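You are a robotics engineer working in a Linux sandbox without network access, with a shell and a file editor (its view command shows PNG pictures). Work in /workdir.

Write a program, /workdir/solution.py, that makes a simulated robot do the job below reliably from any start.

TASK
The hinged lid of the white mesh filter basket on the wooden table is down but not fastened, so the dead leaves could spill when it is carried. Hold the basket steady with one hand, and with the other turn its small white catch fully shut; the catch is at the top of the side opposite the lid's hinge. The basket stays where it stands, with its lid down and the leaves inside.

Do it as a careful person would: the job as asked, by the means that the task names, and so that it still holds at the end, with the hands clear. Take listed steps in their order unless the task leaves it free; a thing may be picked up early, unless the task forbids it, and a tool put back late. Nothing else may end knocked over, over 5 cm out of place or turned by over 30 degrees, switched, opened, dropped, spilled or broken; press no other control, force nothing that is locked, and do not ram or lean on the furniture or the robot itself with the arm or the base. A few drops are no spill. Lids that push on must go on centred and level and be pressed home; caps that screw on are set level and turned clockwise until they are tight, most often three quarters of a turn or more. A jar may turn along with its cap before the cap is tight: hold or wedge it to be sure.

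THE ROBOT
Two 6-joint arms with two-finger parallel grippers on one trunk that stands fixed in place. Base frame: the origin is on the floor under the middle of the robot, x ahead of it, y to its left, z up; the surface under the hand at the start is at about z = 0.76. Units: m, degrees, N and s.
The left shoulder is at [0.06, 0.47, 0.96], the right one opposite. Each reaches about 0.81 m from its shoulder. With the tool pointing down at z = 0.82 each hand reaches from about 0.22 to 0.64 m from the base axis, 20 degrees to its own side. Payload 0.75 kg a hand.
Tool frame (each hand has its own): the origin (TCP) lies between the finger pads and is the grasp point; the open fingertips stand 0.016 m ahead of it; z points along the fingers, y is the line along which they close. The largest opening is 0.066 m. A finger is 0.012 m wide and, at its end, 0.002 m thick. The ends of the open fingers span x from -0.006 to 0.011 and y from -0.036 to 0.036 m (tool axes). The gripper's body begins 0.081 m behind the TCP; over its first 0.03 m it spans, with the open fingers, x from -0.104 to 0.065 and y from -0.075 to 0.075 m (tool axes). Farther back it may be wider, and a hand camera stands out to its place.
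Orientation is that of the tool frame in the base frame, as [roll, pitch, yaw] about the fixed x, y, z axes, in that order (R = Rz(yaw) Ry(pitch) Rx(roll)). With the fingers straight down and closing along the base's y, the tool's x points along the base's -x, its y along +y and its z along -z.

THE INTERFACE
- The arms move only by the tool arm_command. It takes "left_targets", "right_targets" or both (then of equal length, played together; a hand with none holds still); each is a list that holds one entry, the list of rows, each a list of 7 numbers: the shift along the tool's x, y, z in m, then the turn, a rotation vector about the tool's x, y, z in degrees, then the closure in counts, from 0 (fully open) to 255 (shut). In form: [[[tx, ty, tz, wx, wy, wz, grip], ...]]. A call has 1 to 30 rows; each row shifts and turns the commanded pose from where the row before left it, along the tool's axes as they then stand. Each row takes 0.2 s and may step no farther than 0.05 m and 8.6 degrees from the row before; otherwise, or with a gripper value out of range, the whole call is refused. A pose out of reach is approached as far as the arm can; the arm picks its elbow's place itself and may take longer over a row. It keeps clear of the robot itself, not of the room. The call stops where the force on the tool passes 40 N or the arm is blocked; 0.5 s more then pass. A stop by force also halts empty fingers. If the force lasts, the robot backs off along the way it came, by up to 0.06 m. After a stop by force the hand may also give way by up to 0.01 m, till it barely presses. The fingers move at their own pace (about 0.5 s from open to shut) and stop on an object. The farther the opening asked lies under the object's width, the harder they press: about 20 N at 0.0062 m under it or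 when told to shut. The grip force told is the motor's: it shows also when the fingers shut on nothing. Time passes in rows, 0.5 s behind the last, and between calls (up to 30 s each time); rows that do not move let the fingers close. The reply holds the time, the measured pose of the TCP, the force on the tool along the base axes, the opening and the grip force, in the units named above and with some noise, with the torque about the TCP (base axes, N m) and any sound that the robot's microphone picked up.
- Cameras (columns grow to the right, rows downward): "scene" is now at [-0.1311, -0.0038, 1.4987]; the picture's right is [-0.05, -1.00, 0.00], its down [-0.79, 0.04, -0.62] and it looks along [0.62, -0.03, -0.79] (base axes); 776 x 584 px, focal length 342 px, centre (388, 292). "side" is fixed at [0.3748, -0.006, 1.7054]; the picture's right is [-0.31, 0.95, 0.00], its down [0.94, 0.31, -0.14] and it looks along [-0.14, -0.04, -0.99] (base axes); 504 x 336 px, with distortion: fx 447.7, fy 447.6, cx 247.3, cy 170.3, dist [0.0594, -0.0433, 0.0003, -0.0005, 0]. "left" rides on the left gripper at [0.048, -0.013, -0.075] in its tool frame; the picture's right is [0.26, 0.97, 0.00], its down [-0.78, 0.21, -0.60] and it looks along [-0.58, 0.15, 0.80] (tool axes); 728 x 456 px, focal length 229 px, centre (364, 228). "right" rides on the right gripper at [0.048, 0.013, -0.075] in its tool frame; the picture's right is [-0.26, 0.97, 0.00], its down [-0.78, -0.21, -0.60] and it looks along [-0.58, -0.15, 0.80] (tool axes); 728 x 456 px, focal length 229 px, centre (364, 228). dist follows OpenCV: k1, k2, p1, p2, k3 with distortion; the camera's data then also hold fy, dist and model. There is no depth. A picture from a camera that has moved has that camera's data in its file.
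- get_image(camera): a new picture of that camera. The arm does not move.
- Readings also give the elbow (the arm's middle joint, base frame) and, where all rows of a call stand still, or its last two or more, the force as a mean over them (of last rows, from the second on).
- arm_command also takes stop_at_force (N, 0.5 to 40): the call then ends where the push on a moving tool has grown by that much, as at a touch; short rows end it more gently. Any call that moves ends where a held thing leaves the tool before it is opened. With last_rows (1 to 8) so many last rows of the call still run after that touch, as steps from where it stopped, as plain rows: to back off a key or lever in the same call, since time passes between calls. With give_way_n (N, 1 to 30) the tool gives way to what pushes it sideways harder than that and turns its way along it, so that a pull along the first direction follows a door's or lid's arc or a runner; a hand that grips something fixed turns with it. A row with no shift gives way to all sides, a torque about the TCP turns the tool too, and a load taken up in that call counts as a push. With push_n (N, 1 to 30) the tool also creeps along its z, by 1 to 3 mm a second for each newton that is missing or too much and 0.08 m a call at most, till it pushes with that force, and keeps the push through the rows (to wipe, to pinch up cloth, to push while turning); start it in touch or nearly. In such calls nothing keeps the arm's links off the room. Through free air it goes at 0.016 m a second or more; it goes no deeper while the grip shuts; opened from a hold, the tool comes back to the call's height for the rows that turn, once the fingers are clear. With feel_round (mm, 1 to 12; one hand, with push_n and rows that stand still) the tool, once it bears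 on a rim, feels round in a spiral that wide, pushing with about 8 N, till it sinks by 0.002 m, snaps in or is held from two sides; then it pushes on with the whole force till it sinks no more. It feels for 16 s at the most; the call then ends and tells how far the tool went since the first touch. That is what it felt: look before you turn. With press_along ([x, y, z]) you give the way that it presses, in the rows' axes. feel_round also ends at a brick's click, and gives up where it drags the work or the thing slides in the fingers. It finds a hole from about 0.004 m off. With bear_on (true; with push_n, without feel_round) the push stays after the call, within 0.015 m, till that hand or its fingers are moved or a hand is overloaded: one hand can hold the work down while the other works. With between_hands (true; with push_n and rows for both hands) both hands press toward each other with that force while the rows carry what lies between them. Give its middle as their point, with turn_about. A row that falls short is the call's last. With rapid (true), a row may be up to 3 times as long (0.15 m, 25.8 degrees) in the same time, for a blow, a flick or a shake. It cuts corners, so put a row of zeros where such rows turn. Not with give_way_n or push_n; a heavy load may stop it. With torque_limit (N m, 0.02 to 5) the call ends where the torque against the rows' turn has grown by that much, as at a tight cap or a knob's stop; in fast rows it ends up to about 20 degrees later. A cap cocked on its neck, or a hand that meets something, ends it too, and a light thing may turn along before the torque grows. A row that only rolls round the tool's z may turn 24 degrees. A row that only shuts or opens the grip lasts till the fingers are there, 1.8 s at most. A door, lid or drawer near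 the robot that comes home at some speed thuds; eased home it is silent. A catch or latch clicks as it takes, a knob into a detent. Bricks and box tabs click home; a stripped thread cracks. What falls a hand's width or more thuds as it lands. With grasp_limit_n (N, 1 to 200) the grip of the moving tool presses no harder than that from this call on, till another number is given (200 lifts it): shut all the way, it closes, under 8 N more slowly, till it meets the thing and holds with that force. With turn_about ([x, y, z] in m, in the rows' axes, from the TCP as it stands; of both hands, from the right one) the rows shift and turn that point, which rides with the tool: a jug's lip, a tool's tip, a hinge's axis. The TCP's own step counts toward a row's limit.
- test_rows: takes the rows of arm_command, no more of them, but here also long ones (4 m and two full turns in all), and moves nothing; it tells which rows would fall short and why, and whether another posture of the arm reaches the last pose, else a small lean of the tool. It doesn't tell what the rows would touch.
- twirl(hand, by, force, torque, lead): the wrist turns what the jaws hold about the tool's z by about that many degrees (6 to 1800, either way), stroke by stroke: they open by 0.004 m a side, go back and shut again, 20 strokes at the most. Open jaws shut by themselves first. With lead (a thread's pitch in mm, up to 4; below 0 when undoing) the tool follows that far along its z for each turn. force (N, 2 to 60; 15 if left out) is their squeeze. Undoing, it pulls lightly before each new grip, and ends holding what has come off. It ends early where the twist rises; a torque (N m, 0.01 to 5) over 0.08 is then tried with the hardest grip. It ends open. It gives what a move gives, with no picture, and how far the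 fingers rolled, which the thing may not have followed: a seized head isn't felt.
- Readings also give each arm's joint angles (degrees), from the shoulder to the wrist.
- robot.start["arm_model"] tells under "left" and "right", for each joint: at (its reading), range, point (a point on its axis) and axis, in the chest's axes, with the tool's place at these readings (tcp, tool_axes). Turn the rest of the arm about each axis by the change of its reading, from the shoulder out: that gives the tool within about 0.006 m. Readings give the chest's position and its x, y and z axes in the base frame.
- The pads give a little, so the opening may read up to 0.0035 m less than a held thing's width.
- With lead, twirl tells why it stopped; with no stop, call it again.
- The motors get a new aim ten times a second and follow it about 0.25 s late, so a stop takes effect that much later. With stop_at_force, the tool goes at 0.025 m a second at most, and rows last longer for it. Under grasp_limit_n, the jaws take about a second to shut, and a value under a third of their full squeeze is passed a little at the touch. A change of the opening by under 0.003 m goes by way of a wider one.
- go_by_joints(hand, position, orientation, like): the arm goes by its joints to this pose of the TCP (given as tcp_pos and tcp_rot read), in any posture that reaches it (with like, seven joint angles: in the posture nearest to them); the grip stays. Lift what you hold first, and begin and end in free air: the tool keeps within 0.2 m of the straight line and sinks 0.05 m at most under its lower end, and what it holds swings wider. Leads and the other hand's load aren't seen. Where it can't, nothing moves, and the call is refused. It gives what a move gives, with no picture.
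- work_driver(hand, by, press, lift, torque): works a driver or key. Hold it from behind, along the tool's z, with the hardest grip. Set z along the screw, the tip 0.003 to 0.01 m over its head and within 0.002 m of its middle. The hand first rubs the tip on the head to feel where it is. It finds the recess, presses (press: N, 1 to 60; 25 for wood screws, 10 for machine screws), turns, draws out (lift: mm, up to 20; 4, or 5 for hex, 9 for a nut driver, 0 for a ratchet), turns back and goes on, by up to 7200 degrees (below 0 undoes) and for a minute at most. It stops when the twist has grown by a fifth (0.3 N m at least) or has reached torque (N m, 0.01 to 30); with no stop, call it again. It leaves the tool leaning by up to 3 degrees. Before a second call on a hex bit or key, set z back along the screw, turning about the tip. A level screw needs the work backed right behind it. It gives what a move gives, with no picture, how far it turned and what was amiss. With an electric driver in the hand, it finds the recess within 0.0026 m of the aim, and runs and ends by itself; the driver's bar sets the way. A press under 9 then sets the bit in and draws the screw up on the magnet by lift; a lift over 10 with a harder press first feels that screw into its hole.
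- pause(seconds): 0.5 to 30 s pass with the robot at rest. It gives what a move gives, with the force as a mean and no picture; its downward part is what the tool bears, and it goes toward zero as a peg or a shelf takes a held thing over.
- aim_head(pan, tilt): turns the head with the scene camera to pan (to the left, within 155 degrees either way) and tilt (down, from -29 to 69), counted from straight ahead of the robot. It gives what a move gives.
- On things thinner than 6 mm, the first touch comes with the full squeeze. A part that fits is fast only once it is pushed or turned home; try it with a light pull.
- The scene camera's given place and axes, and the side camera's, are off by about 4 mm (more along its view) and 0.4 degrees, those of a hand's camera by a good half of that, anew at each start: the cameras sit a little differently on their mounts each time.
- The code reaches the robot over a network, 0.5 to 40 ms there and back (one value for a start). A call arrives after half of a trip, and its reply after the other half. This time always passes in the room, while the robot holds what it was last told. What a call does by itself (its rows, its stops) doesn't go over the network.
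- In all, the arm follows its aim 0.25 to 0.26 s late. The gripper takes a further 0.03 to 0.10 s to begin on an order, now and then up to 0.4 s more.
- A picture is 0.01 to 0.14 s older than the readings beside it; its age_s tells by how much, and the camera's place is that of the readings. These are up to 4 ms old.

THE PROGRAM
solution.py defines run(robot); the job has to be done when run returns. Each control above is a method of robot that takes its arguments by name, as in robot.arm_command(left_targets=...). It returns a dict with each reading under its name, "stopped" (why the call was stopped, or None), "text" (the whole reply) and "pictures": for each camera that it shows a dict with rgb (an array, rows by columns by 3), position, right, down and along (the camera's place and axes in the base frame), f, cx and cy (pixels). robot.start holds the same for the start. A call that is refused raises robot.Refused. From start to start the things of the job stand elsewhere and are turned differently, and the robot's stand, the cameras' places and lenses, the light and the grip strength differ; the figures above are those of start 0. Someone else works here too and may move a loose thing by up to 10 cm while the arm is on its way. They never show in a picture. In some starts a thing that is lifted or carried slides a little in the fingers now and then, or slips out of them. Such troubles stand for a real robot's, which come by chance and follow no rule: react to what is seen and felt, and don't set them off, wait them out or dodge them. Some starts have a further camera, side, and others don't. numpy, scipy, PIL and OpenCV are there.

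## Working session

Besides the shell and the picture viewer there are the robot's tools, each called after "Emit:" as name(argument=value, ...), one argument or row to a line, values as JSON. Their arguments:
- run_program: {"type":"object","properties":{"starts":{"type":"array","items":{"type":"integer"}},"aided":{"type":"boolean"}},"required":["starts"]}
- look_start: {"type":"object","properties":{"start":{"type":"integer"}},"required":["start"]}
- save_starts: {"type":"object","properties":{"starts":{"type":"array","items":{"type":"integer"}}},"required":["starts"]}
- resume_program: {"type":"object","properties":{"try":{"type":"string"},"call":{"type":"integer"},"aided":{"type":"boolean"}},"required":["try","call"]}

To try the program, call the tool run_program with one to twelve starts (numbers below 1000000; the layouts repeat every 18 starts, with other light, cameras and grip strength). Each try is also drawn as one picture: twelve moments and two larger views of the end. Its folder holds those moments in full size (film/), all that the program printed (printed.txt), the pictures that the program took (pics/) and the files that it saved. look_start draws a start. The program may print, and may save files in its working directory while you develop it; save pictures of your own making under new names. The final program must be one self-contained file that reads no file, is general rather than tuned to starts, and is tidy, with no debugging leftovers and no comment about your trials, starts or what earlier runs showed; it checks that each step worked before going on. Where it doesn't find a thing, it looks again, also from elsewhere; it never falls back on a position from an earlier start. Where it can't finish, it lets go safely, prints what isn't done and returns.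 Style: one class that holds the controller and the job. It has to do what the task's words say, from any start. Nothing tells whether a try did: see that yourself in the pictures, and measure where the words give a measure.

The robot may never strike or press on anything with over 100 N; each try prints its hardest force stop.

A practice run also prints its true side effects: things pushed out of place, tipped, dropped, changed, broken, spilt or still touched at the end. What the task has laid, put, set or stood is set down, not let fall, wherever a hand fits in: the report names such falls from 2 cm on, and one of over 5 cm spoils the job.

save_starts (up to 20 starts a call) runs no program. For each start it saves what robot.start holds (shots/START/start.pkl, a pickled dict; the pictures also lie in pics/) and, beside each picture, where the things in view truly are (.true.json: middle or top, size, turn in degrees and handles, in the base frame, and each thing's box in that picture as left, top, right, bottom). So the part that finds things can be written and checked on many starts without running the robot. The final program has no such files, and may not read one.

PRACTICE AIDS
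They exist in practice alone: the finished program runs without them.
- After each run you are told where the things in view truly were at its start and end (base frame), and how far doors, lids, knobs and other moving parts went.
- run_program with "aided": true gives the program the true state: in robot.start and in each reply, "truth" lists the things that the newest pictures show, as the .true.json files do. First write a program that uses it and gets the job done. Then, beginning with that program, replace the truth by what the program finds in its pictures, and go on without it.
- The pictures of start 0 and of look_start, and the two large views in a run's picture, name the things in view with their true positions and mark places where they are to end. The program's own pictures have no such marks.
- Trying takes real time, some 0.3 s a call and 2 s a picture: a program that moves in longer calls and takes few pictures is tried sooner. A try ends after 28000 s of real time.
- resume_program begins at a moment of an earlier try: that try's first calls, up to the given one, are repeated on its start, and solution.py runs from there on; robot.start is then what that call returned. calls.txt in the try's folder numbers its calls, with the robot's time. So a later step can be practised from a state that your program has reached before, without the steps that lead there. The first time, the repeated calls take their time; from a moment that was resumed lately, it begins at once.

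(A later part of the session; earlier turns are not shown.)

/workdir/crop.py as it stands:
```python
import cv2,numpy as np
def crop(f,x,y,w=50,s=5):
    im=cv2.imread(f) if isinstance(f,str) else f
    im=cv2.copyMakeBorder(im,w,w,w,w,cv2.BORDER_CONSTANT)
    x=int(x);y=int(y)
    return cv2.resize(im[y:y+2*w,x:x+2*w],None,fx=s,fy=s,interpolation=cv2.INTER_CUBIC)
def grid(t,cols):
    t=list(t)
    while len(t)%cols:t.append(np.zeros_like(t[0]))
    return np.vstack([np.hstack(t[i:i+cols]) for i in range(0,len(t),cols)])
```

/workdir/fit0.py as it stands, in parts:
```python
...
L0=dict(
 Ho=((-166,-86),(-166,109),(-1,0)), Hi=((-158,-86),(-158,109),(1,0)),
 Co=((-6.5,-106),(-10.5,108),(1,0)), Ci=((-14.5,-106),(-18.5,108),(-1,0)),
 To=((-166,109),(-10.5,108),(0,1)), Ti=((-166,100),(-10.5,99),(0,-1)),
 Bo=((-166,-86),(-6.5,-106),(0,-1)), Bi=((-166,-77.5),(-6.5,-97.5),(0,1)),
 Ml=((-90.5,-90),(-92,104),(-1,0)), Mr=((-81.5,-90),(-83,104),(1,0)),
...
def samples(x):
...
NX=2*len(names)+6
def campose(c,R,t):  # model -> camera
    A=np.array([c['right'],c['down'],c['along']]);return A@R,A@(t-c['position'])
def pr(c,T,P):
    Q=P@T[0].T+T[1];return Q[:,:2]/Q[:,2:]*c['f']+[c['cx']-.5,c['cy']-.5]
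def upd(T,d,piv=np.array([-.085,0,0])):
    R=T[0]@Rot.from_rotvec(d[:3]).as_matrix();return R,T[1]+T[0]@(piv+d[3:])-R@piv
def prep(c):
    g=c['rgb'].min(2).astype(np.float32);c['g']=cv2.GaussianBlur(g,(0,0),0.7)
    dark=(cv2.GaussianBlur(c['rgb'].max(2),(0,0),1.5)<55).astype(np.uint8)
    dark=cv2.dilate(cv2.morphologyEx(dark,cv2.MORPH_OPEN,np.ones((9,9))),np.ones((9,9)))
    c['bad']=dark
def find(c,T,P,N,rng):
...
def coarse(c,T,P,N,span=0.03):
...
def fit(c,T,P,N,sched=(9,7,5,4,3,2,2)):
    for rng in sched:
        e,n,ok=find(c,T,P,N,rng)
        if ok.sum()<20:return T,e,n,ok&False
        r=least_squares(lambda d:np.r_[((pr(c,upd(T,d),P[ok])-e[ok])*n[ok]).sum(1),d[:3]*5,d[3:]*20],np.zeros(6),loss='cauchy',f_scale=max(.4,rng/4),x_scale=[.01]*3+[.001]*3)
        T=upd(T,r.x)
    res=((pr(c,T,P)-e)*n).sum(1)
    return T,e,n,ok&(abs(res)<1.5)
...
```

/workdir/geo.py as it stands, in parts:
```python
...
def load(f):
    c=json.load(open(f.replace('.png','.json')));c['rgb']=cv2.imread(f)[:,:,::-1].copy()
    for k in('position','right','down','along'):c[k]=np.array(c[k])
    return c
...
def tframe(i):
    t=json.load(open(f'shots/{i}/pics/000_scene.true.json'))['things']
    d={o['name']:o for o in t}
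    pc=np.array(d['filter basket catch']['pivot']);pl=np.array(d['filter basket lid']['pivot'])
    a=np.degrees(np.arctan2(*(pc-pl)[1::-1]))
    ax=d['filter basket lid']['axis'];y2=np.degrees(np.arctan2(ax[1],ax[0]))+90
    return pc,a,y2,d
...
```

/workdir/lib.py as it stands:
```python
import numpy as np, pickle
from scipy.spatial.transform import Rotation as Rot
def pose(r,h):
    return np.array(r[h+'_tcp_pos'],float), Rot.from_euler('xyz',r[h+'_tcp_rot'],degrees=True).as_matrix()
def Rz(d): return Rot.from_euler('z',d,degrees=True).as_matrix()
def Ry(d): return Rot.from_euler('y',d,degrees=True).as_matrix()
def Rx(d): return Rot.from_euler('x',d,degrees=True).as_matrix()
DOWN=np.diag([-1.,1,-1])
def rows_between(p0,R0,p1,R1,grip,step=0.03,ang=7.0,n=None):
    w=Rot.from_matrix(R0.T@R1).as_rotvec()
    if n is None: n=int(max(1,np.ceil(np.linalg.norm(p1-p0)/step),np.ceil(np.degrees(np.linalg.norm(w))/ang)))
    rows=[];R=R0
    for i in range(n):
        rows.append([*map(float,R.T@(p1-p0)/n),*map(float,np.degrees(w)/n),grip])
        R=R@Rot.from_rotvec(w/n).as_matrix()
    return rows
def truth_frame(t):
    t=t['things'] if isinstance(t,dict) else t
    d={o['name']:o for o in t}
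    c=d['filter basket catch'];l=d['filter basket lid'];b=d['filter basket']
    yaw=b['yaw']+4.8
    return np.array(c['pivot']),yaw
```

View /workdir/v/a.png

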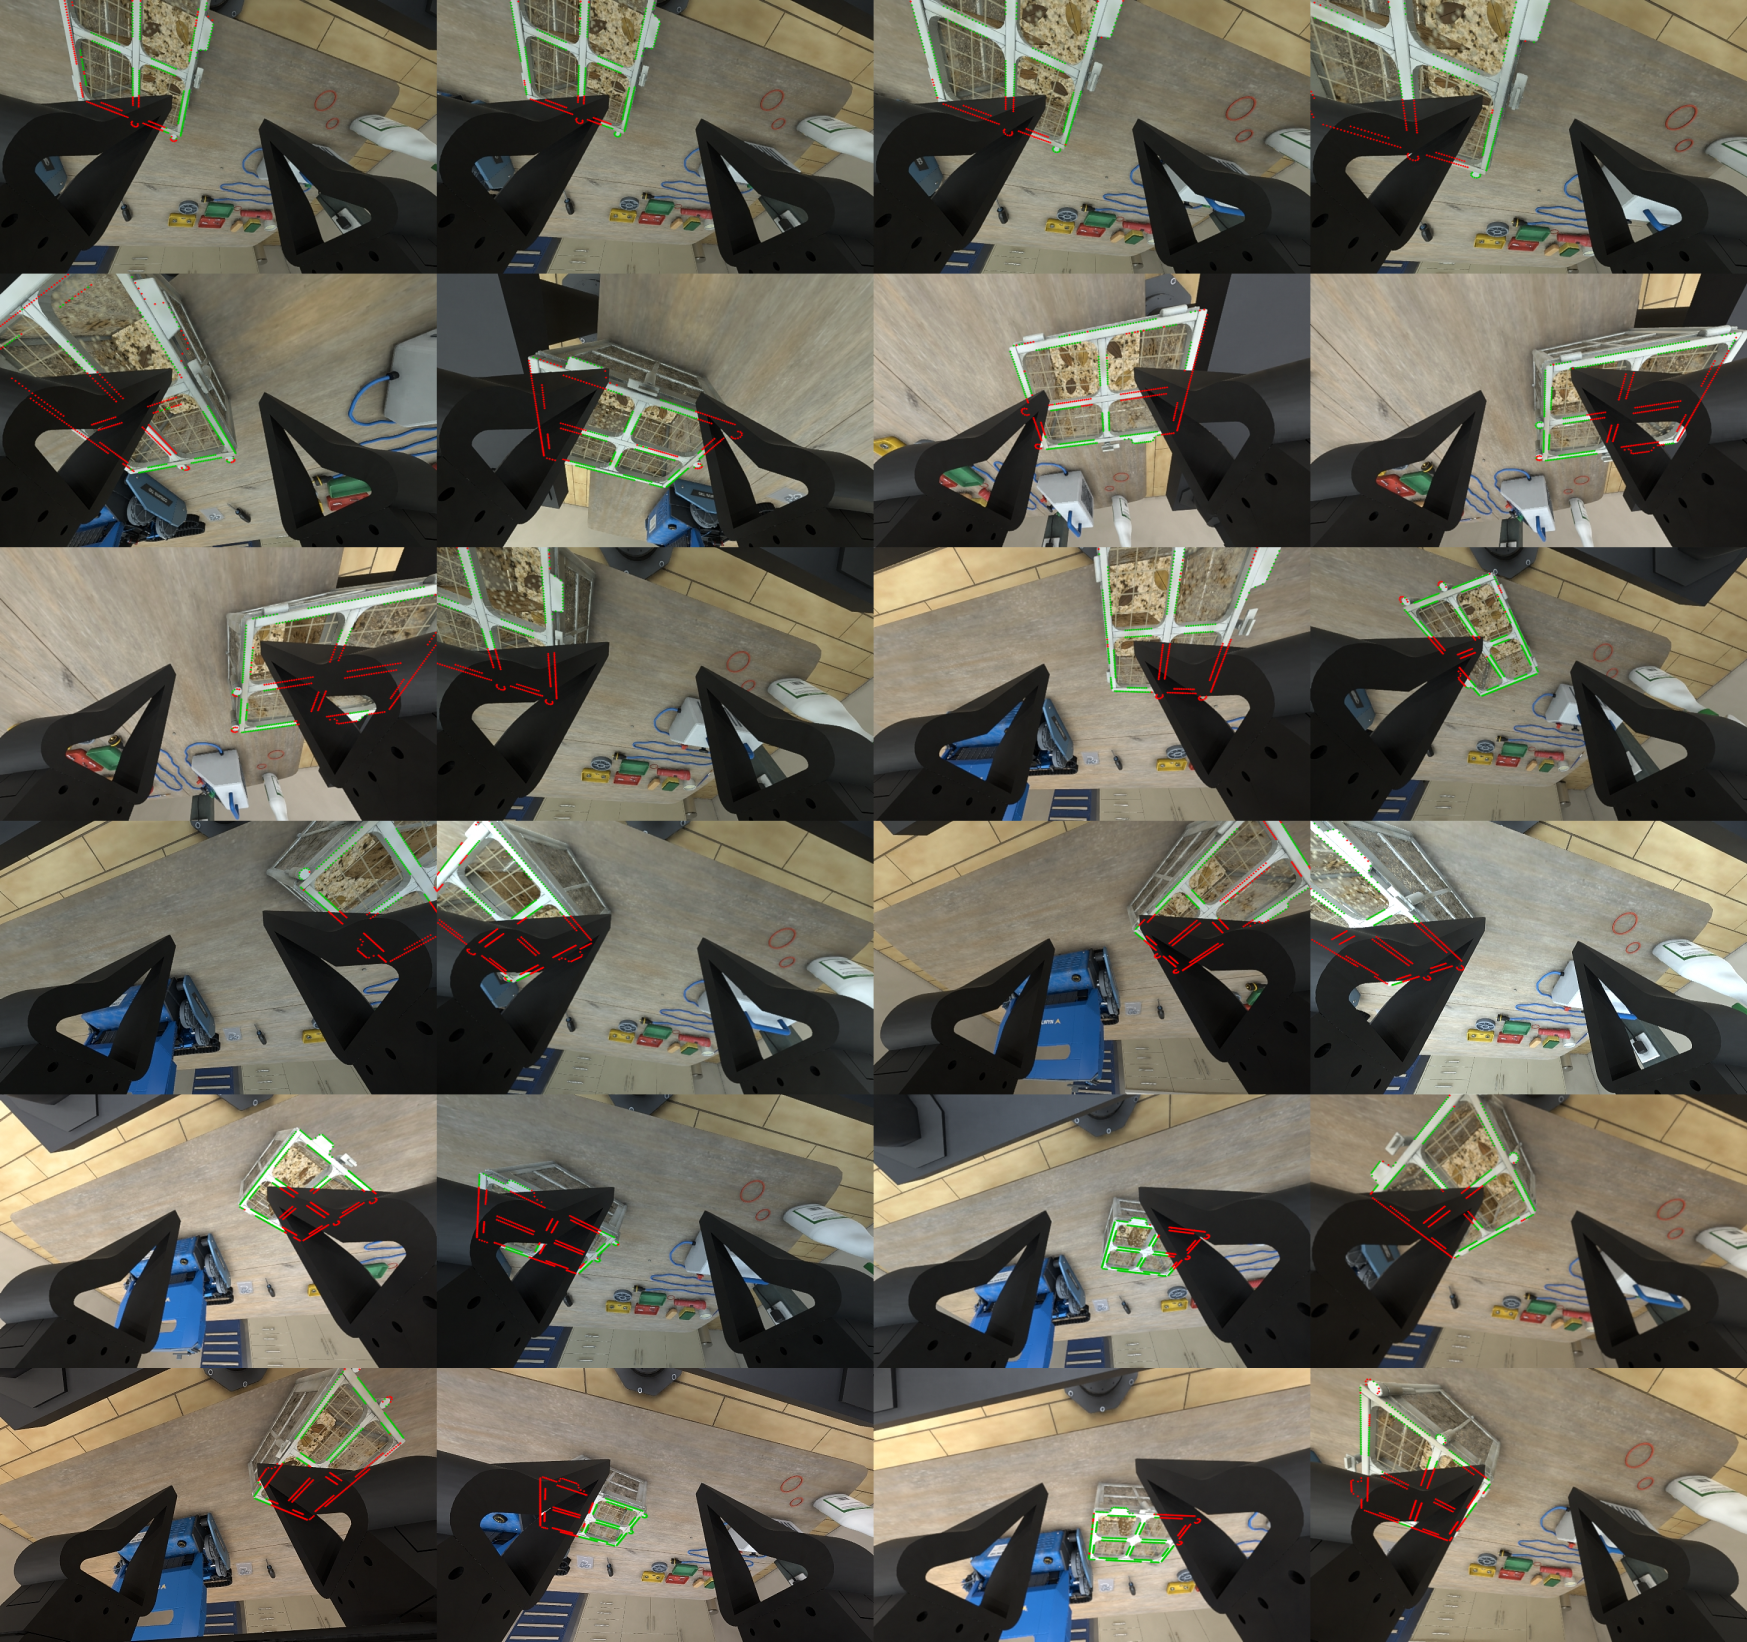

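```bash
cd /workdir; cat > ba.py <<'E'
from fit0 import *
import fit0,sys
from scipy.sparse import lil_matrix
D=pickle.load(open('fit0.pkl','rb'))
data=[]
for f,T,n in D:
    if n<150:continue
    c=load(f);prep(c);data.append([f,c,T])
for i in range(18):
    f=f'shots/{i}/pics/000_scene.png';pc,a,_,_=tframe(i);c=load(f);prep(c)
x=np.zeros(NX);zz=np.zeros(len(names)+2)
def model(x,zz):
    P,N,I=samples(x);P=P.copy();P[:,2]+=zz[I]/1000;return P,N,I
for it,rng in enumerate((5,4,4,3,3,2,2)):
    P,N,I=model(x,zz);obs=[]
    for d in data:
        if it in(2,4):
            f=d[0];i=0 if 'runs' in f else int(f.split('/')[1]);pc,a,_,_=tframe(i)
            T=coarse(d[1],campose(d[1],Rz(a-27.2),np.r_[pc[:2],.915]),P,N);T,_,_,ok=fit(d[1],T,P,N)
            T2,_,_,ok2=fit(d[1],d[2],P,N,(3,2));d[2]=T if ok.sum()>ok2.sum() else T2
        obs.append(find(d[1],d[2],P,N,rng))
    nz=len(zz);ns=NX+nz
    def res(p):
        P,N,I=model(p[:NX],p[NX:ns]);out=[]
        for k,(d,(e,n,ok)) in enumerate(zip(data,obs)):
            out.append(((pr(d[1],upd(d[2],p[ns+6*k:ns+6*k+6]*[.01,.01,.01,.001,.001,.001]),P[ok])-e[ok])*n[ok]).sum(1))
        return np.r_[np.concatenate(out),p[:NX]*.3,p[NX:ns]*(30 if it<2 else .6)]
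    m=sum(o[2].sum() for o in obs)+ns;S=lil_matrix((m,ns+6*len(data)),dtype=int);S[:,:ns]=1;r0=0
    for k,o in enumerate(obs):S[r0:r0+o[2].sum(),ns+6*k:ns+6*k+6]=1;r0+=o[2].sum()
    p=np.r_[x,zz,np.zeros(6*len(data))]
    for gn in range(5):
        r=res(p);J=np.zeros((m,len(p)))
        for j in range(ns):
            q=p.copy();q[j]+=1e-3;J[:,j]=(res(q)-r)/1e-3
        for j in range(6):
            q=p.copy();q[ns+j::6]+=1e-3;dr=(res(q)-r)/1e-3;r0=0
            for k,o in enumerate(obs):J[r0:r0+o[2].sum(),ns+6*k+j]=dr[r0:r0+o[2].sum()];r0+=o[2].sum()
        w=1/(1+(r/max(.4,rng/5))**2);w[-ns:]=1
        p-=np.linalg.solve(J.T@(J*w[:,None])+1e-6*np.eye(len(p)),J.T@(w*r))
    x=p[:NX];zz=p[NX:ns]
    for k,d in enumerate(data):d[2]=upd(d[2],p[ns+6*k:ns+6*k+6]*[.01,.01,.01,.001,.001,.001])
    r=res(p)[:-ns];print(it,len(r),np.median(abs(r)),(abs(r)<1).mean())
for k,nm in enumerate(names):
    a,b,n=map(lambda v:np.array(v,float),L0[nm]);print(nm,(a+n*x[2*k]).round(1),(b+n*x[2*k+1]).round(1),zz[k].round(1))
print(x[-6:].round(1),zz[-2:].round(1))
pickle.dump((x,zz,[(d[0],d[2]) for d in data]),open('ba.pkl','wb'))
E
time python3 ba.py
```

```text
0 10189 0.4429304282431421 0.8142114044557857
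1 10184 0.2471128922889546 0.9357816182246661
2 10175 0.4617800296554285 0.8339066339066339
3 10163 0.1583619732445232 0.971366722424481
4 10168 0.133918070539121 0.9778717545239969
5 10132 0.12366514099106897 0.9736478484011054
6 10128 0.1251336262994371 0.9774881516587678
Ho [-165.5  -86. ] [-165.3  109. ] 0.7
Hi [-157.7  -86. ] [-158.  109.] 0.3
Co [  -6.5 -106. ] [-10.6 108. ] 0.9
Ci [ -14. -106.] [-18.3 108. ] 0.7
To [-166.   108.3] [-10.5 107.5] 0.8
Ti [-166.   100.3] [-10.5  99.2] 0.8
Bo [-166.   -85.8] [  -6.5 -107. ] 0.7
Bi [-166.   -78.3] [ -6.5 -98.8] 0.5
Ml [-90.7 -90. ] [-92.7 104. ] -1.3
Mr [-81.3 -90. ] [-83.4 104. ] -1.3
Nt [-162.   15.] [-12.    5.2] -1.3
Nb [-162.     6.7] [-12.   -4.1] -1.3
tab [ 3.3 42. ] [ 2.6 73. ] -0.0
tab1 [-8.  39.7] [ 3.  42.7] 0.1
tab2 [-8.  76.2] [ 2.5 72.8] 0.2
[-0.2  0.9 -0.7  0.6  0.4 -1.7] [-0.3 -0.2]
real	0m54.444s
user	0m58.582s
sys	0m0.474s
```

```bash
cd /workdir; cat > tri.py <<'E'
from fit0 import *
x,zz,D=pickle.load(open('ba.pkl','rb'));D=dict(D)
R='runs/002_start0/pics/'
obs={R+'013_left.png':((345,150),dict(A=(250,105),B=(340,135),C=(178,385),D=(258,408),a=(252,237),b=(278,240),c=(202,412),d=(228,417))),
R+'015_left.png':((335,170),dict(A=(140,148),B=(210,110),D=(345,360),a=(208,240),b=(228,232),c=(292,400),d=(310,388))),
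R+'017_left.png':((345,185),dict(A=(115,268),B=(126,206),D=(380,292),a=(197,302),b=(203,283),c=(357,352),d=(363,333))),
'shots/0/pics/000_right.png':((620,125),dict(A=(283,145),B=(355,135),C=(203,357),a=(312,230),b=(335,229),c=(252,360),d=(275,360))),
R+'033_right.png':((395,285),dict(A=(320,245),B=(323,274),C=(175,262),a=(273,288),b=(275,297),c=(183,298),d=(185,310)))}
C={f:load(f) for f in obs}
for k in 'ABCDabcd':
    def res(p):
        return np.concatenate([pr(C[f],D[f],p[None]/1000)[0]-(np.array(c)-50+np.array(o[k])/5-.5) for f,(c,o) in obs.items() if k in o and f in D])
    r=least_squares(res,np.array([0,0,5.]));print(k,r.x.round(1),r.fun.round(1))
# scale check with the scene cameras
P,N,I=samples(x);P[:,2]+=zz[I]/1000
out=[]
for i in range(18):
    f=f'shots/{i}/pics/000_scene.png';pc,a,_,_=tframe(i);c=load(f);prep(c)
    T0=campose(c,Rz(a-27.2),np.r_[pc[:2],.915]);T=coarse(c,T0,P,N);T,e,n,ok=fit(c,T,P,N,(3,2,2,2))
    out.append(np.r_[ok.sum(),np.degrees(Rot.from_matrix(T0[0].T@T[0]).as_rotvec()),((T0[0].T@(T[1]-T0[1]))*1000)]);print(out[-1].round(1))
print(np.median(out,0))
E
python3 tri.py
```

```text
A [-3.9 18.9  4.5] [ 0.5  0.2 -0.5  0.4 -0.6 -0.6 -0.4  0.6  0.3  0. ]
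B [ 4.2 19.3  5.1] [-0.7  0.1 -0.2  0.5 -0.1 -1.1  0.1  0.2  0.6  0.3]
C [-3.1 -9.   5.5] [ 0.2  0.1 -1.  -0.1  0.6  1.3]
D [ 5.2 -8.8  6. ] [-0.6  0.5 -0.1  0.7 -0.8 -1.2]
a [-0.7  9.2 10.7] [ 0.1 -0.1 -0.4  1.5 -0.5 -1.4 -0.1  0.2  0.7 -0.1]
b [ 1.6  9.4 11. ] [-0.2  0.8 -0.3  1.  -0.8 -1.3 -0.3 -0.4  0.7 -0.1]
c [-0.4 -8.7 11. ] [-0.  -0.3  0.2  0.4 -0.6 -0.5 -0.2  0.6 -0.   0.4]
d [ 2.2 -8.3 11.4] [-0.3 -0.1  0.6  0.8 -0.7 -0.4 -0.2 -0.1  0.3  0. ]
[ 4.85e+02  5.00e-01  2.00e-01  3.00e-01 -3.50e+00  9.20e+00  2.80e+00]
[ 4.89e+02  1.00e-01  3.00e-01 -4.00e-01  1.80e+00 -6.20e+00 -2.70e+00]
[ 4.9e+02  4.0e-01  3.0e-01 -3.0e-01 -7.1e+00  9.0e-01 -7.6e+00]
[ 4.92e+02  0.00e+00  2.00e-01  2.00e-01  4.80e+00  2.90e+00 -1.70e+00]
[ 4.32e+02 -3.00e-01 -2.00e-01  7.00e-01  5.10e+00 -1.40e+00 -1.80e+00]
[ 4.83e+02 -1.00e-01  1.00e-01 -2.00e-01  2.40e+00 -4.50e+00 -3.00e-01]
[338.    1.1   0.   -0.7   4.8  10.7   4.7]
[ 4.93e+02  5.00e-01 -4.00e-01 -0.00e+00  6.90e+00 -3.00e-01  2.80e+00]
[ 3.64e+02  1.00e-01 -3.00e-01  4.00e-01 -7.00e+00 -2.50e+00  6.50e+00]
[ 4.45e+02  3.00e-01  4.00e-01  6.00e-01 -6.10e+00  6.00e-01  1.15e+01]
[ 4.49e+02 -0.00e+00  3.00e-01  4.00e-01 -6.20e+00  6.00e+00 -6.10e+00]
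[ 4.35e+02  3.00e-01  0.00e+00 -0.00e+00  1.37e+01 -6.00e-01  4.40e+00]
[ 3.93e+02  8.00e-01  2.00e-01 -3.00e-01  6.00e-01  1.32e+01  2.00e+00]
[ 4.9e+02 -1.0e-01  4.0e-01 -3.0e-01 -9.3e+00  3.2e+00  3.6e+00]
[ 4.93e+02 -1.00e-01  1.00e-01  3.00e-01 -1.30e+00 -6.20e+00  3.10e+00]
[ 3.22e+02 -2.00e-01  2.00e-01  1.00e-01  1.40e+00 -1.20e+00 -4.10e+00]
[ 4.89e+02  5.00e-01  1.00e-01  3.00e-01 -3.80e+00  6.10e+00  3.00e+00]
[ 4.84e+02  3.00e-01  2.00e-01 -3.00e-01  3.30e+00  4.50e+00  2.00e-01]
[4.83500000e+02 2.05370902e-01 2.03326472e-01 6.19743277e-02
 1.04704148e+00 7.41391670e-01 2.40712092e+00]
```

```bash
cd /workdir; cat > fing.py <<'E'
from geo import *
from crop import *
np.set_printoptions(precision=4,suppress=True,linewidth=200)
t=[]
for h in('left','right'):
  for i in range(6):
    s=pickle.load(open(f'shots/{i}/start.pkl','rb'));p,R=pose(s,h);c=s['pictures'][h]
    print(h,i,R.T@(c['position']-p),R.T@c['right'],R.T@c['down'],R.T@c['along'],s[h+'_gripper_width'])
    if i<4:
        im=(255*(c['rgb'][:,:,::-1]/255.)**.55).astype(np.uint8)
        t.append(cv2.resize(im[130:250,250:480],None,fx=3.5,fy=3.5,interpolation=cv2.INTER_CUBIC))
cv2.imwrite('v/a.png',grid(t,2))
E
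python3 fing.py
```

```text
left 0 [ 0.0476 -0.0121 -0.0752] [ 0.2561  0.9666 -0.001 ] [-0.7761  0.205  -0.5963] [-0.5762  0.1534  0.8027] 0.0662
left 1 [ 0.047  -0.0119 -0.0756] [ 0.2562  0.9667 -0.0002] [-0.7763  0.2057 -0.5959] [-0.5759  0.1527  0.8031] 0.0659
left 2 [ 0.0471 -0.0133 -0.0756] [ 0.2567  0.9665 -0.0001] [-0.777   0.2062 -0.5949] [-0.5748  0.1528  0.8039] 0.0659
left 3 [ 0.047  -0.0129 -0.0753] [ 0.2564  0.9666 -0.0007] [-0.7754  0.2053 -0.5973] [-0.5771  0.1537  0.8021] 0.0662
left 4 [ 0.047  -0.0126 -0.0753] [ 0.2544  0.9672 -0.0015] [-0.7756  0.2031 -0.5977] [-0.5778  0.1533  0.8016] 0.066
left 5 [ 0.0479 -0.0123 -0.0753] [ 0.2553  0.9669 -0.0009] [-0.7761  0.2044 -0.5965] [-0.5766  0.1529  0.8025] 0.0659
right 0 [ 0.0474  0.0129 -0.0756] [-0.2548  0.9669 -0.001 ] [-0.7768 -0.2052 -0.5953] [-0.5759 -0.1509  0.8034] 0.0659
right 1 [ 0.0472  0.0132 -0.0757] [-0.2571  0.9664  0.0002] [-0.7755 -0.2061 -0.5968] [-0.5767 -0.1536  0.8024] 0.066
right 2 [ 0.0475  0.0118 -0.0757] [-0.2562  0.9667 -0.    ] [-0.776  -0.2056 -0.5963] [-0.5764 -0.1527  0.8028] 0.0663
right 3 [ 0.0471  0.0123 -0.0757] [-0.2553  0.9668 -0.0012] [-0.7757 -0.2055 -0.5966] [-0.5772 -0.1514  0.8024] 0.0661
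right 4 [ 0.0469  0.0123 -0.0759] [-0.2563  0.9665 -0.0011] [-0.7758 -0.2064 -0.5964] [-0.5766 -0.152   0.8028] 0.0661
right 5 [ 0.0483  0.0134 -0.0758] [-0.2573  0.9664 -0.0006] [-0.7749 -0.2066 -0.5975] [-0.5775 -0.1532  0.8019] 0.0661
```

View /workdir/v/a.png

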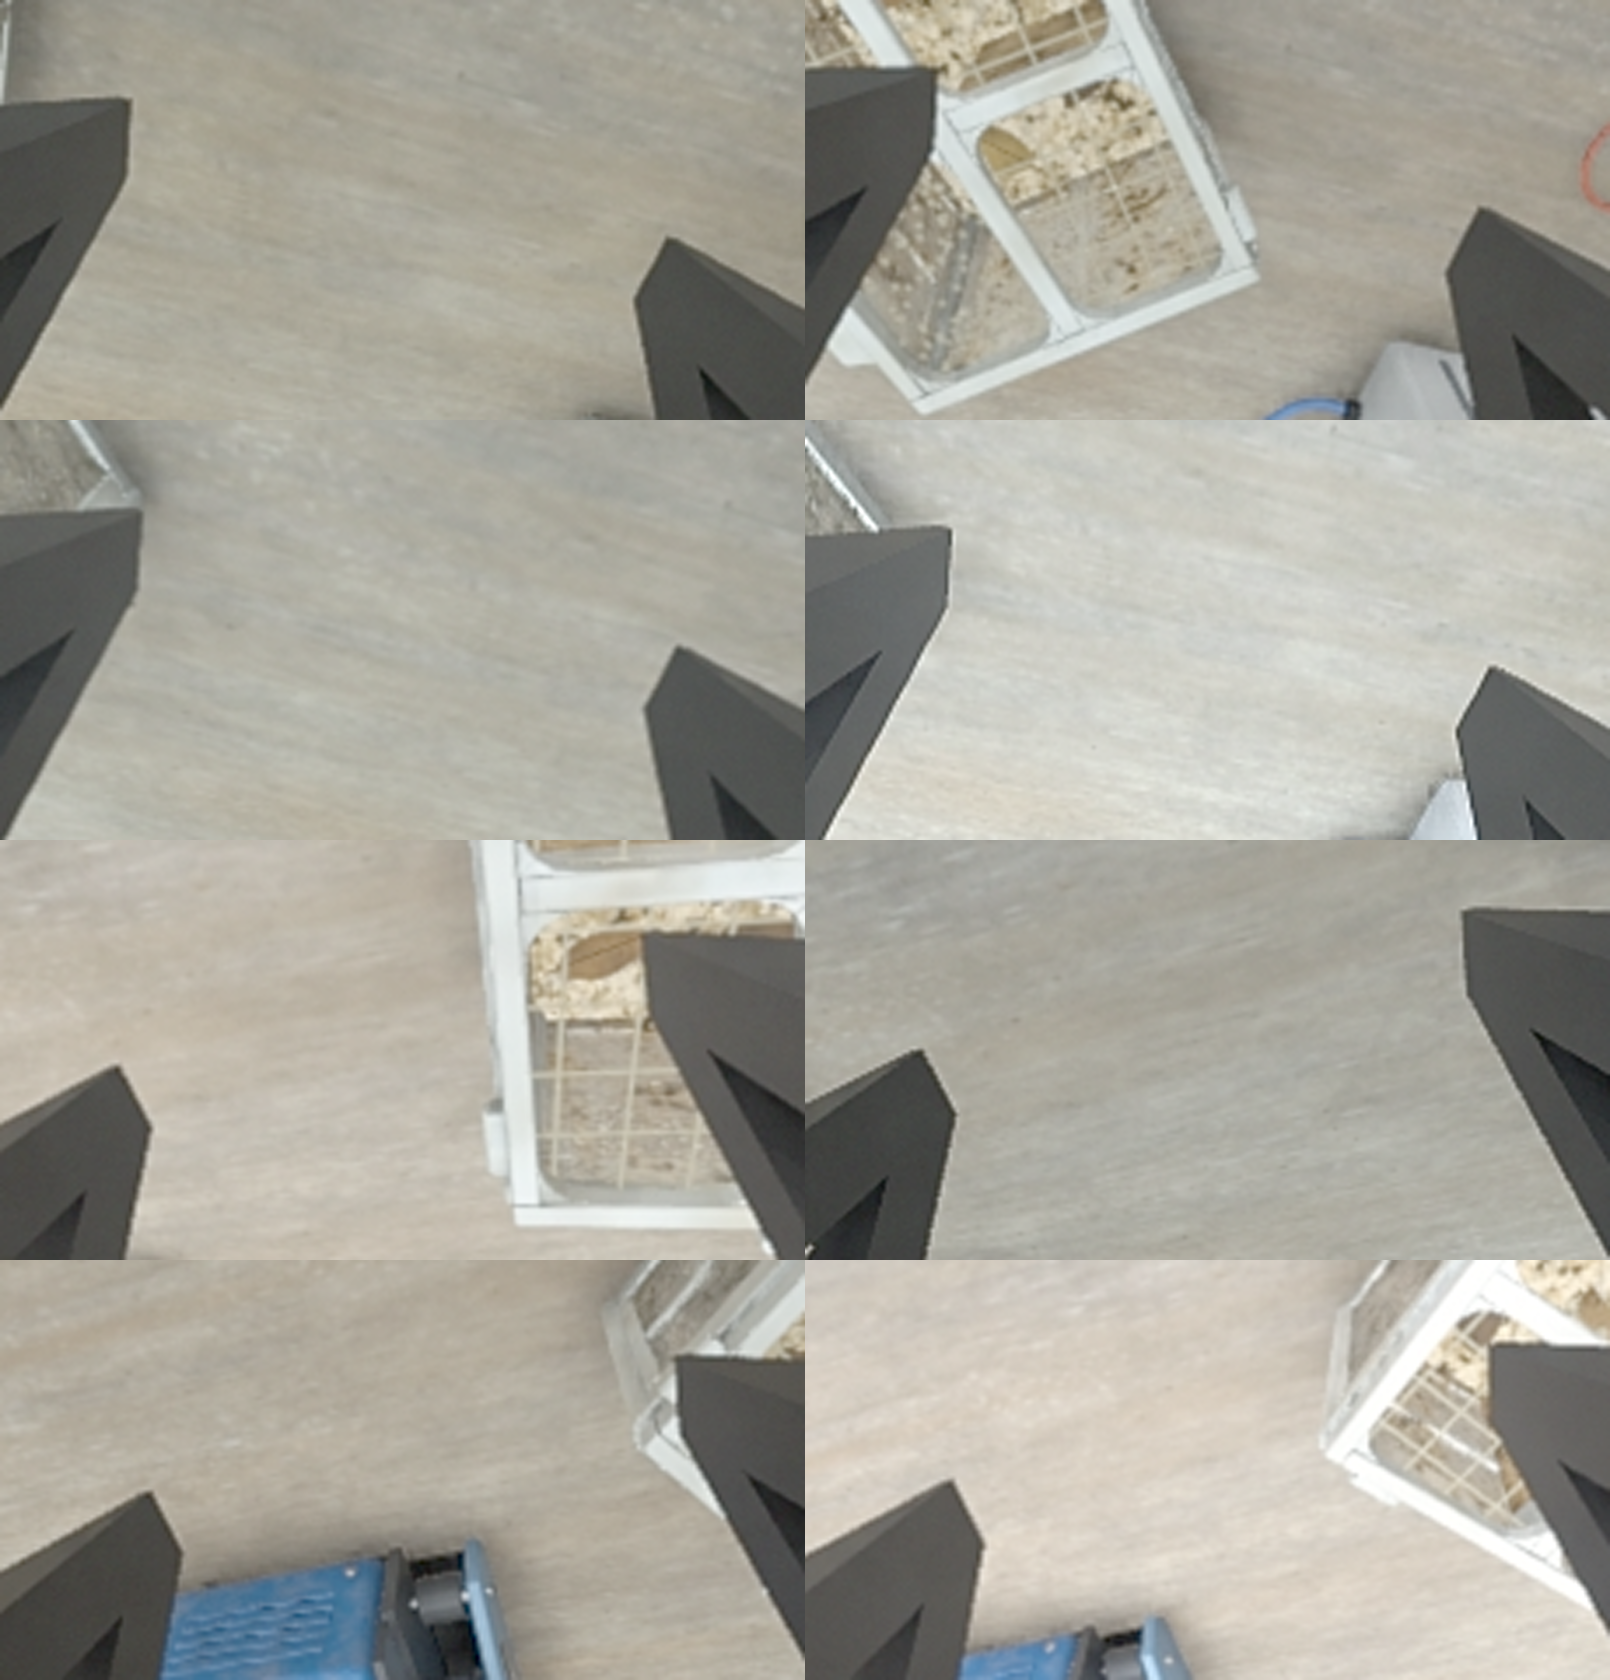

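```bash
cd /workdir; cat > fcal.py <<'E'
from geo import *
from scipy.optimize import least_squares
from scipy.ndimage import map_coordinates
np.set_printoptions(precision=2,suppress=True,linewidth=200)
data=[]
for h in('left','right'):
  for i in range(18):
    s=pickle.load(open(f'shots/{i}/start.pkl','rb'));p,R=pose(s,h);c=s['pictures'][h]
    A=np.array([c['right'],c['down'],c['along']])@R
    data.append(dict(h=h,i=i,A=A,o=R.T@(c['position']-p)*1000,c=c,g=cv2.GaussianBlur(np.log(c['rgb'].max(2).astype(np.float32)+15),(0,0),.7),lin=cv2.GaussianBlur(c['rgb'].max(2).astype(np.float32),(0,0),.7),d=np.zeros(6)))
print([np.mean([d['o'] for d in data if d['h']==h],0) for h in('left','right')],np.std([d['o'] for d in data[:18]],0))
d=data[0]
def ray(d,px):return d['A'].T@np.array([(px[0]-364)/228.9,(px[1]-228)/228.9,1])
for px,y in(((287.3,158.2),-33),((286.3,179.7),-33),((175,385),-33),((441,198),33),((431.5,215.5),33),((470,400),33),((150,165),-55),((540,272),55)):
    r=ray(d,px);print(px,d['o']+r*(y-d['o'][1])/r[1])
def pr(d,dd,P):
    Q=(P-d['o']-dd[3:])@Rot.from_rotvec(np.radians(dd[:3])).as_matrix()@d['A'].T
    return Q[:,:2]/Q[:,2:]*228.9+[363.5,227.5]
# shape: tip x lo, x hi, z, y off ; lower edge end x,y ; upper edge start y, end x,y
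x0=np.array([-6,6,16,0, -22,0, 2,8,17.])
def segs(x,sg):
    w=33.
    S=[((x[0],w+x[3],x[2]),(x[1],w+x[3],x[2]),np.linspace(.2,.8,8)),
       ((x[0],w+x[3],x[2]),(x[4],w+x[5],-35),np.linspace(.06,1,24)),
       ((x[1],w+x[6],x[2]),(x[7],w+x[8],-10),np.linspace(.08,1,16))]
    P=[];T=[]
    for k,(a,b,s) in enumerate(S):
        a=np.array(a)*[1,sg,1];b=np.array(b)*[1,sg,1];P.append(a+s[:,None]*(b-a));T.append(np.tile((b-a)/np.linalg.norm(b-a),(len(s),1))*sg*(1,-1,1)[k])
    return np.vstack(P),np.vstack(T)
def both(x):
    a=segs(x,1);b=segs(x,-1);return np.vstack([a[0],b[0]]),np.vstack([a[1],b[1]])
def find(d,P,T,rng):
    q=pr(d,d['d'],P);t=pr(d,d['d'],P+T)-q;n=np.c_[t[:,1],-t[:,0]];n/=np.linalg.norm(n,axis=1)[:,None]
    s=np.arange(-rng-1,rng+1.01,.5);X=q[:,None]+s[None,:,None]*n[:,None]
    v=map_coordinates(d['lin'],[X[...,1],X[...,0]],order=1,mode='nearest');g=v[:,4:]-v[:,:-4]
    k=(g/(v[:,:-4]+10)**2*(v[:,4:]>60))[:,1:-1].argmax(1)+1;r=np.arange(len(k))
    for _ in range(3):k=(k+np.stack([g[r,k-1],g[r,k],g[r,k+1]]).argmax(0)-1).clip(1,g.shape[1]-2)
    a,b,c=g[r,k-1],g[r,k],g[r,k+1];off=s[k+2]+.5*np.clip(.5*(a-c)/np.minimum(a-2*b+c,-1e-3),-1,1)
    return q+off[:,None]*n,n,b>15
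if __name__=='__main__':
  x=x0.copy()
  for it,rng in enumerate((25,20,15,10,5,3,2)):
    P,T=both(x);obs=[find(d,P,T,rng) for d in data]
    def res(p):
        P,T=both(p[:9]);o=[((pr(d,p[9+6*k:15+6*k],P)-e)*n).sum(1)*ok for k,(d,(e,n,ok)) in enumerate(zip(data,obs))]
        return np.r_[np.concatenate(o),(p[9:].reshape(-1,6)/[.25,.25,.25,2,2,2]).ravel(),(p[:9]-x0)*[.01,.01,.01,10,.01,10,.01,.01,.01]]
    p=np.r_[x,np.concatenate([d['d'] for d in data])];m=len(P)*len(data)
    for gn in range(6):
        r=res(p);J=np.array([(res(p+1e-3*e)-r)/1e-3 for e in np.eye(len(p))]).T
        w=1/(1+(r/max(.4,rng/5))**2);w[m:]=1
        p-=np.linalg.solve(J.T@(J*w[:,None]),J.T@(w*r))
    x=p[:9]
    for k,d in enumerate(data):d['d']=p[9+6*k:15+6*k]
    print(x,np.median(abs(res(p)[:m])))
  D=np.array([d['d'] for d in data]);print(D.std(0),D[:18].mean(0),D[18:].mean(0));print(D[:4],D[18:22])
  ims=[]
  for d in data[:2]+data[18:20]:
    im=d['c']['rgb'][:,:,::-1].copy()
    for q in pr(d,d['d'],both(x)[0]):cv2.circle(im,(int(q[0]*16),int(q[1]*16)),16,(0,0,255),-1,cv2.LINE_AA,4)
    ims.append(im)
  from crop import grid
  cv2.imwrite('v/a.png',grid(ims,2))
E
time python3 fcal.py
```

```text
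[array([ 47.41, -12.34, -75.37]), array([ 47.52,  12.85, -75.7 ])] [0.48 0.52 0.15]
(287.3, 158.2) [  9.49 -33.    12.95]
(286.3, 179.7) [ -0.22 -33.    13.67]
(175, 385) [ -7.05 -33.   -58.88]
(441, 198) [ 8.74 33.   12.8 ]
(431.5, 215.5) [-0.87 33.   13.02]
(470, 400) [-14.67  33.   -54.03]
(150, 165) [ 15.58 -55.   -23.79]
(540, 272) [  9.65  55.   -25.9 ]
[  1.75  11.64  11.6   -1.34 -11.61   1.36  -2.03  16.96   6.3 ] 0.19475167002884386
[  0.87  11.08  10.49  -1.27 -11.47   1.1   -2.59  15.57   5.  ] 0.1468801580942211
[  0.85  10.98  10.78  -1.25 -11.45   1.09  -2.34  15.68   5.36] 0.14733682564477668
[  0.84  10.98  10.83  -1.24 -11.42   1.09  -2.27  15.72   5.22] 0.13913163148579233
[  0.8   10.96  10.92  -1.2  -11.36   1.06  -2.29  15.73   5.18] 0.14326251728901324
[  0.71  10.89  11.16  -1.12 -11.25   0.99  -2.21  15.74   5.19] 0.15886854236714504
[  0.5   10.65  11.78  -0.89 -11.11   0.79  -1.94  15.61   5.75] 0.19235054763998777
[0.37 0.06 0.23 1.86 1.34 2.1 ] [ 0.36 -0.01 -0.21 -0.02  0.5  -0.51] [-0.35 -0.    0.19  0.02 -0.82 -0.4 ]
[[ 0.5   0.   -0.38  0.03  0.98  0.51]
 [ 0.35 -0.08 -0.13 -2.28  1.05 -0.34]
 [ 0.38 -0.06 -0.15 -0.59  1.23  0.11]
 [ 0.54  0.01 -0.42  0.7  -0.19  1.63]] [[-0.37 -0.02  0.24 -0.36  0.12 -1.62]
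 [-0.3  -0.08  0.06 -2.46 -1.32  0.02]
 [-0.38  0.07  0.41  0.98 -2.03 -1.41]
 [-0.25  0.02  0.18 -0.11 -3.25 -0.43]]
real	0m32.690s
user	0m36.929s
sys	0m0.354s
```

View /workdir/v/a.png

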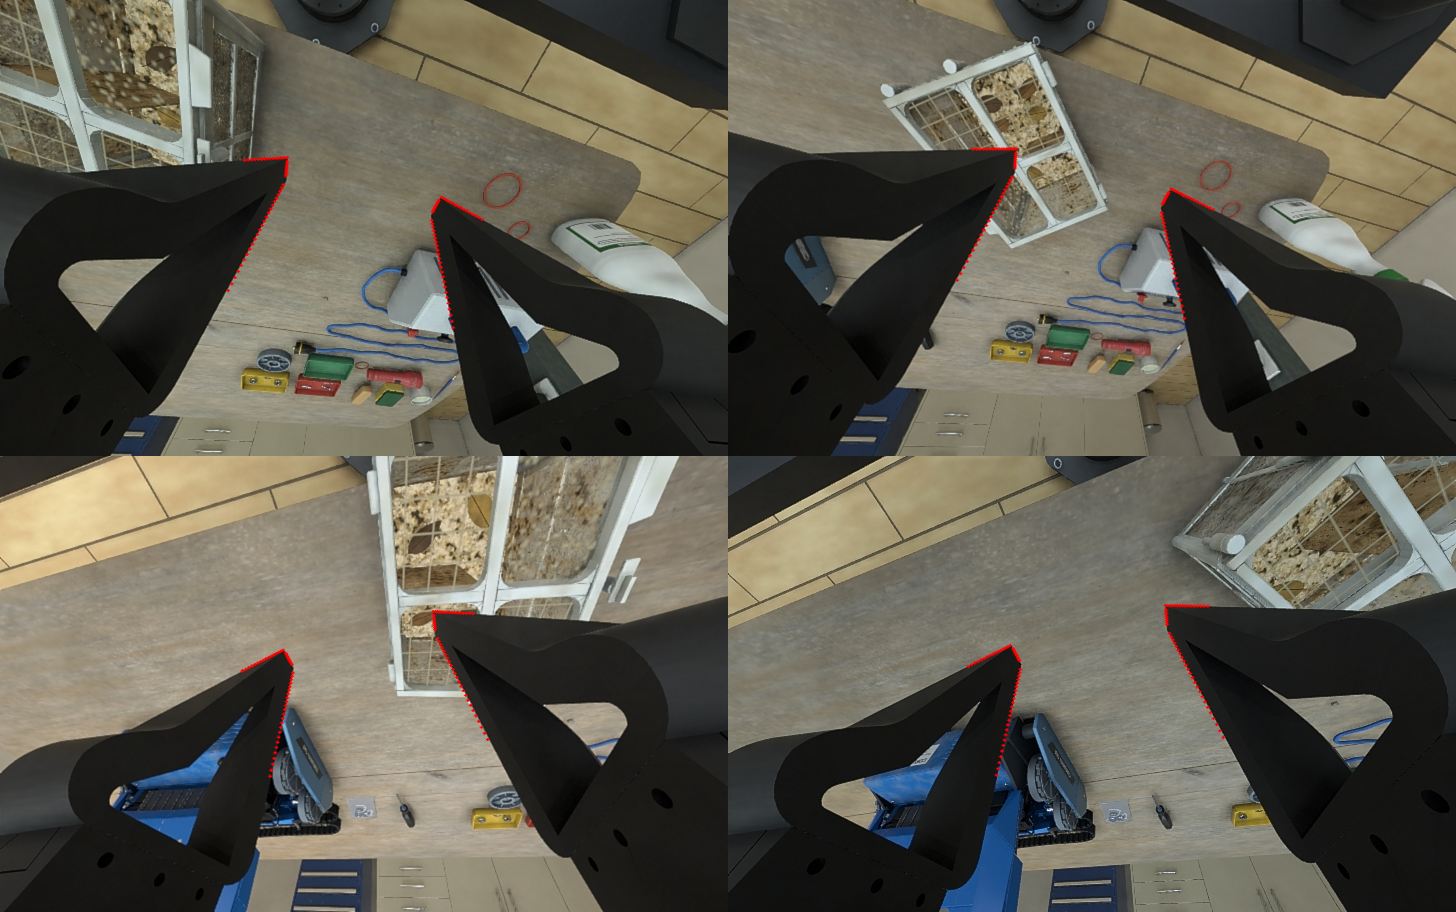

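```bash
cd /workdir; cat > e2.py <<'E'
def run(robot):
    np.set_printoptions(precision=1,suppress=True,linewidth=200)
    st={'r':robot.start};log=[]
    def go(h,p,R,g=0):
        p0,R0=pose(st['r'],h)
        rows=rows_between(p0,R0,np.array(p),R,g)
        st['r']=robot.arm_command(**{h+'_targets':[rows]})
    def cmd(h,rows,tag='',**k):
        p0,R0=pose(st['r'],h)
        r=st['r']=robot.arm_command(**{h+'_targets':[rows]},**k)
        p1,R1=pose(r,h)
        print(tag,np.sum(rows,0)[:6]*[1000,1000,1000,1,1,1],'->',R0.T@(p1-p0)*1000,np.degrees(Rot.from_matrix(R0.T@R1).as_rotvec()),'F',r[h+'_ft_force'],'T',r[h+'_wrist_torque'],'w',r[h+'_gripper_width'],r['time'],r['stopped'])
    for h,sg in(('left',1),('right',-1)):
        go(h,[0.36,sg*0.2,1.02],DOWN)
        for g in(0,60,120,170,200,220,235,255,0):
            cmd(h,[[0,0,0,0,0,0,g]],'g%d'%g);log.append((h,st['r'],robot.get_image(camera=h)['pictures'][h]))
    h='left'
    go(h,[0.46,0.16,0.97],Rot.from_rotvec(np.radians(20)*np.array([-.6,-.8,0])).as_matrix()@DOWN)
    print(st['r']['text'])
    for ax in range(3):
        for s,n in((.001,5),(-.001,6),(.003,3),(-.003,3)):
            for i in range(n):
                row=[0.]*7;row[ax]=s;cmd(h,[row])
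    for s in(10,10,10,-10,-10,-10):cmd(h,[[0,0,0,0,0,s/2,0]]*2)
    cmd(h,[[0,0,0,0,0,-6,0]]*15);cmd(h,[[0,0,0,0,0,6,0]]*15)
    for ax in range(3):
      for s in(.01,-.01):
        row=[0.]*7;row[ax]=s;cmd(h,[row]*2);cmd(h,[[0]*7]*4)
    t=robot.test_rows(left_targets=[[[0.3,-0.3,0,0,0,0,0]]]);print(t)
    pickle.dump(log,open('log.pkl','wb'))
E
cat lib.py e2.py > solution.py
```

```text
(no output)
```

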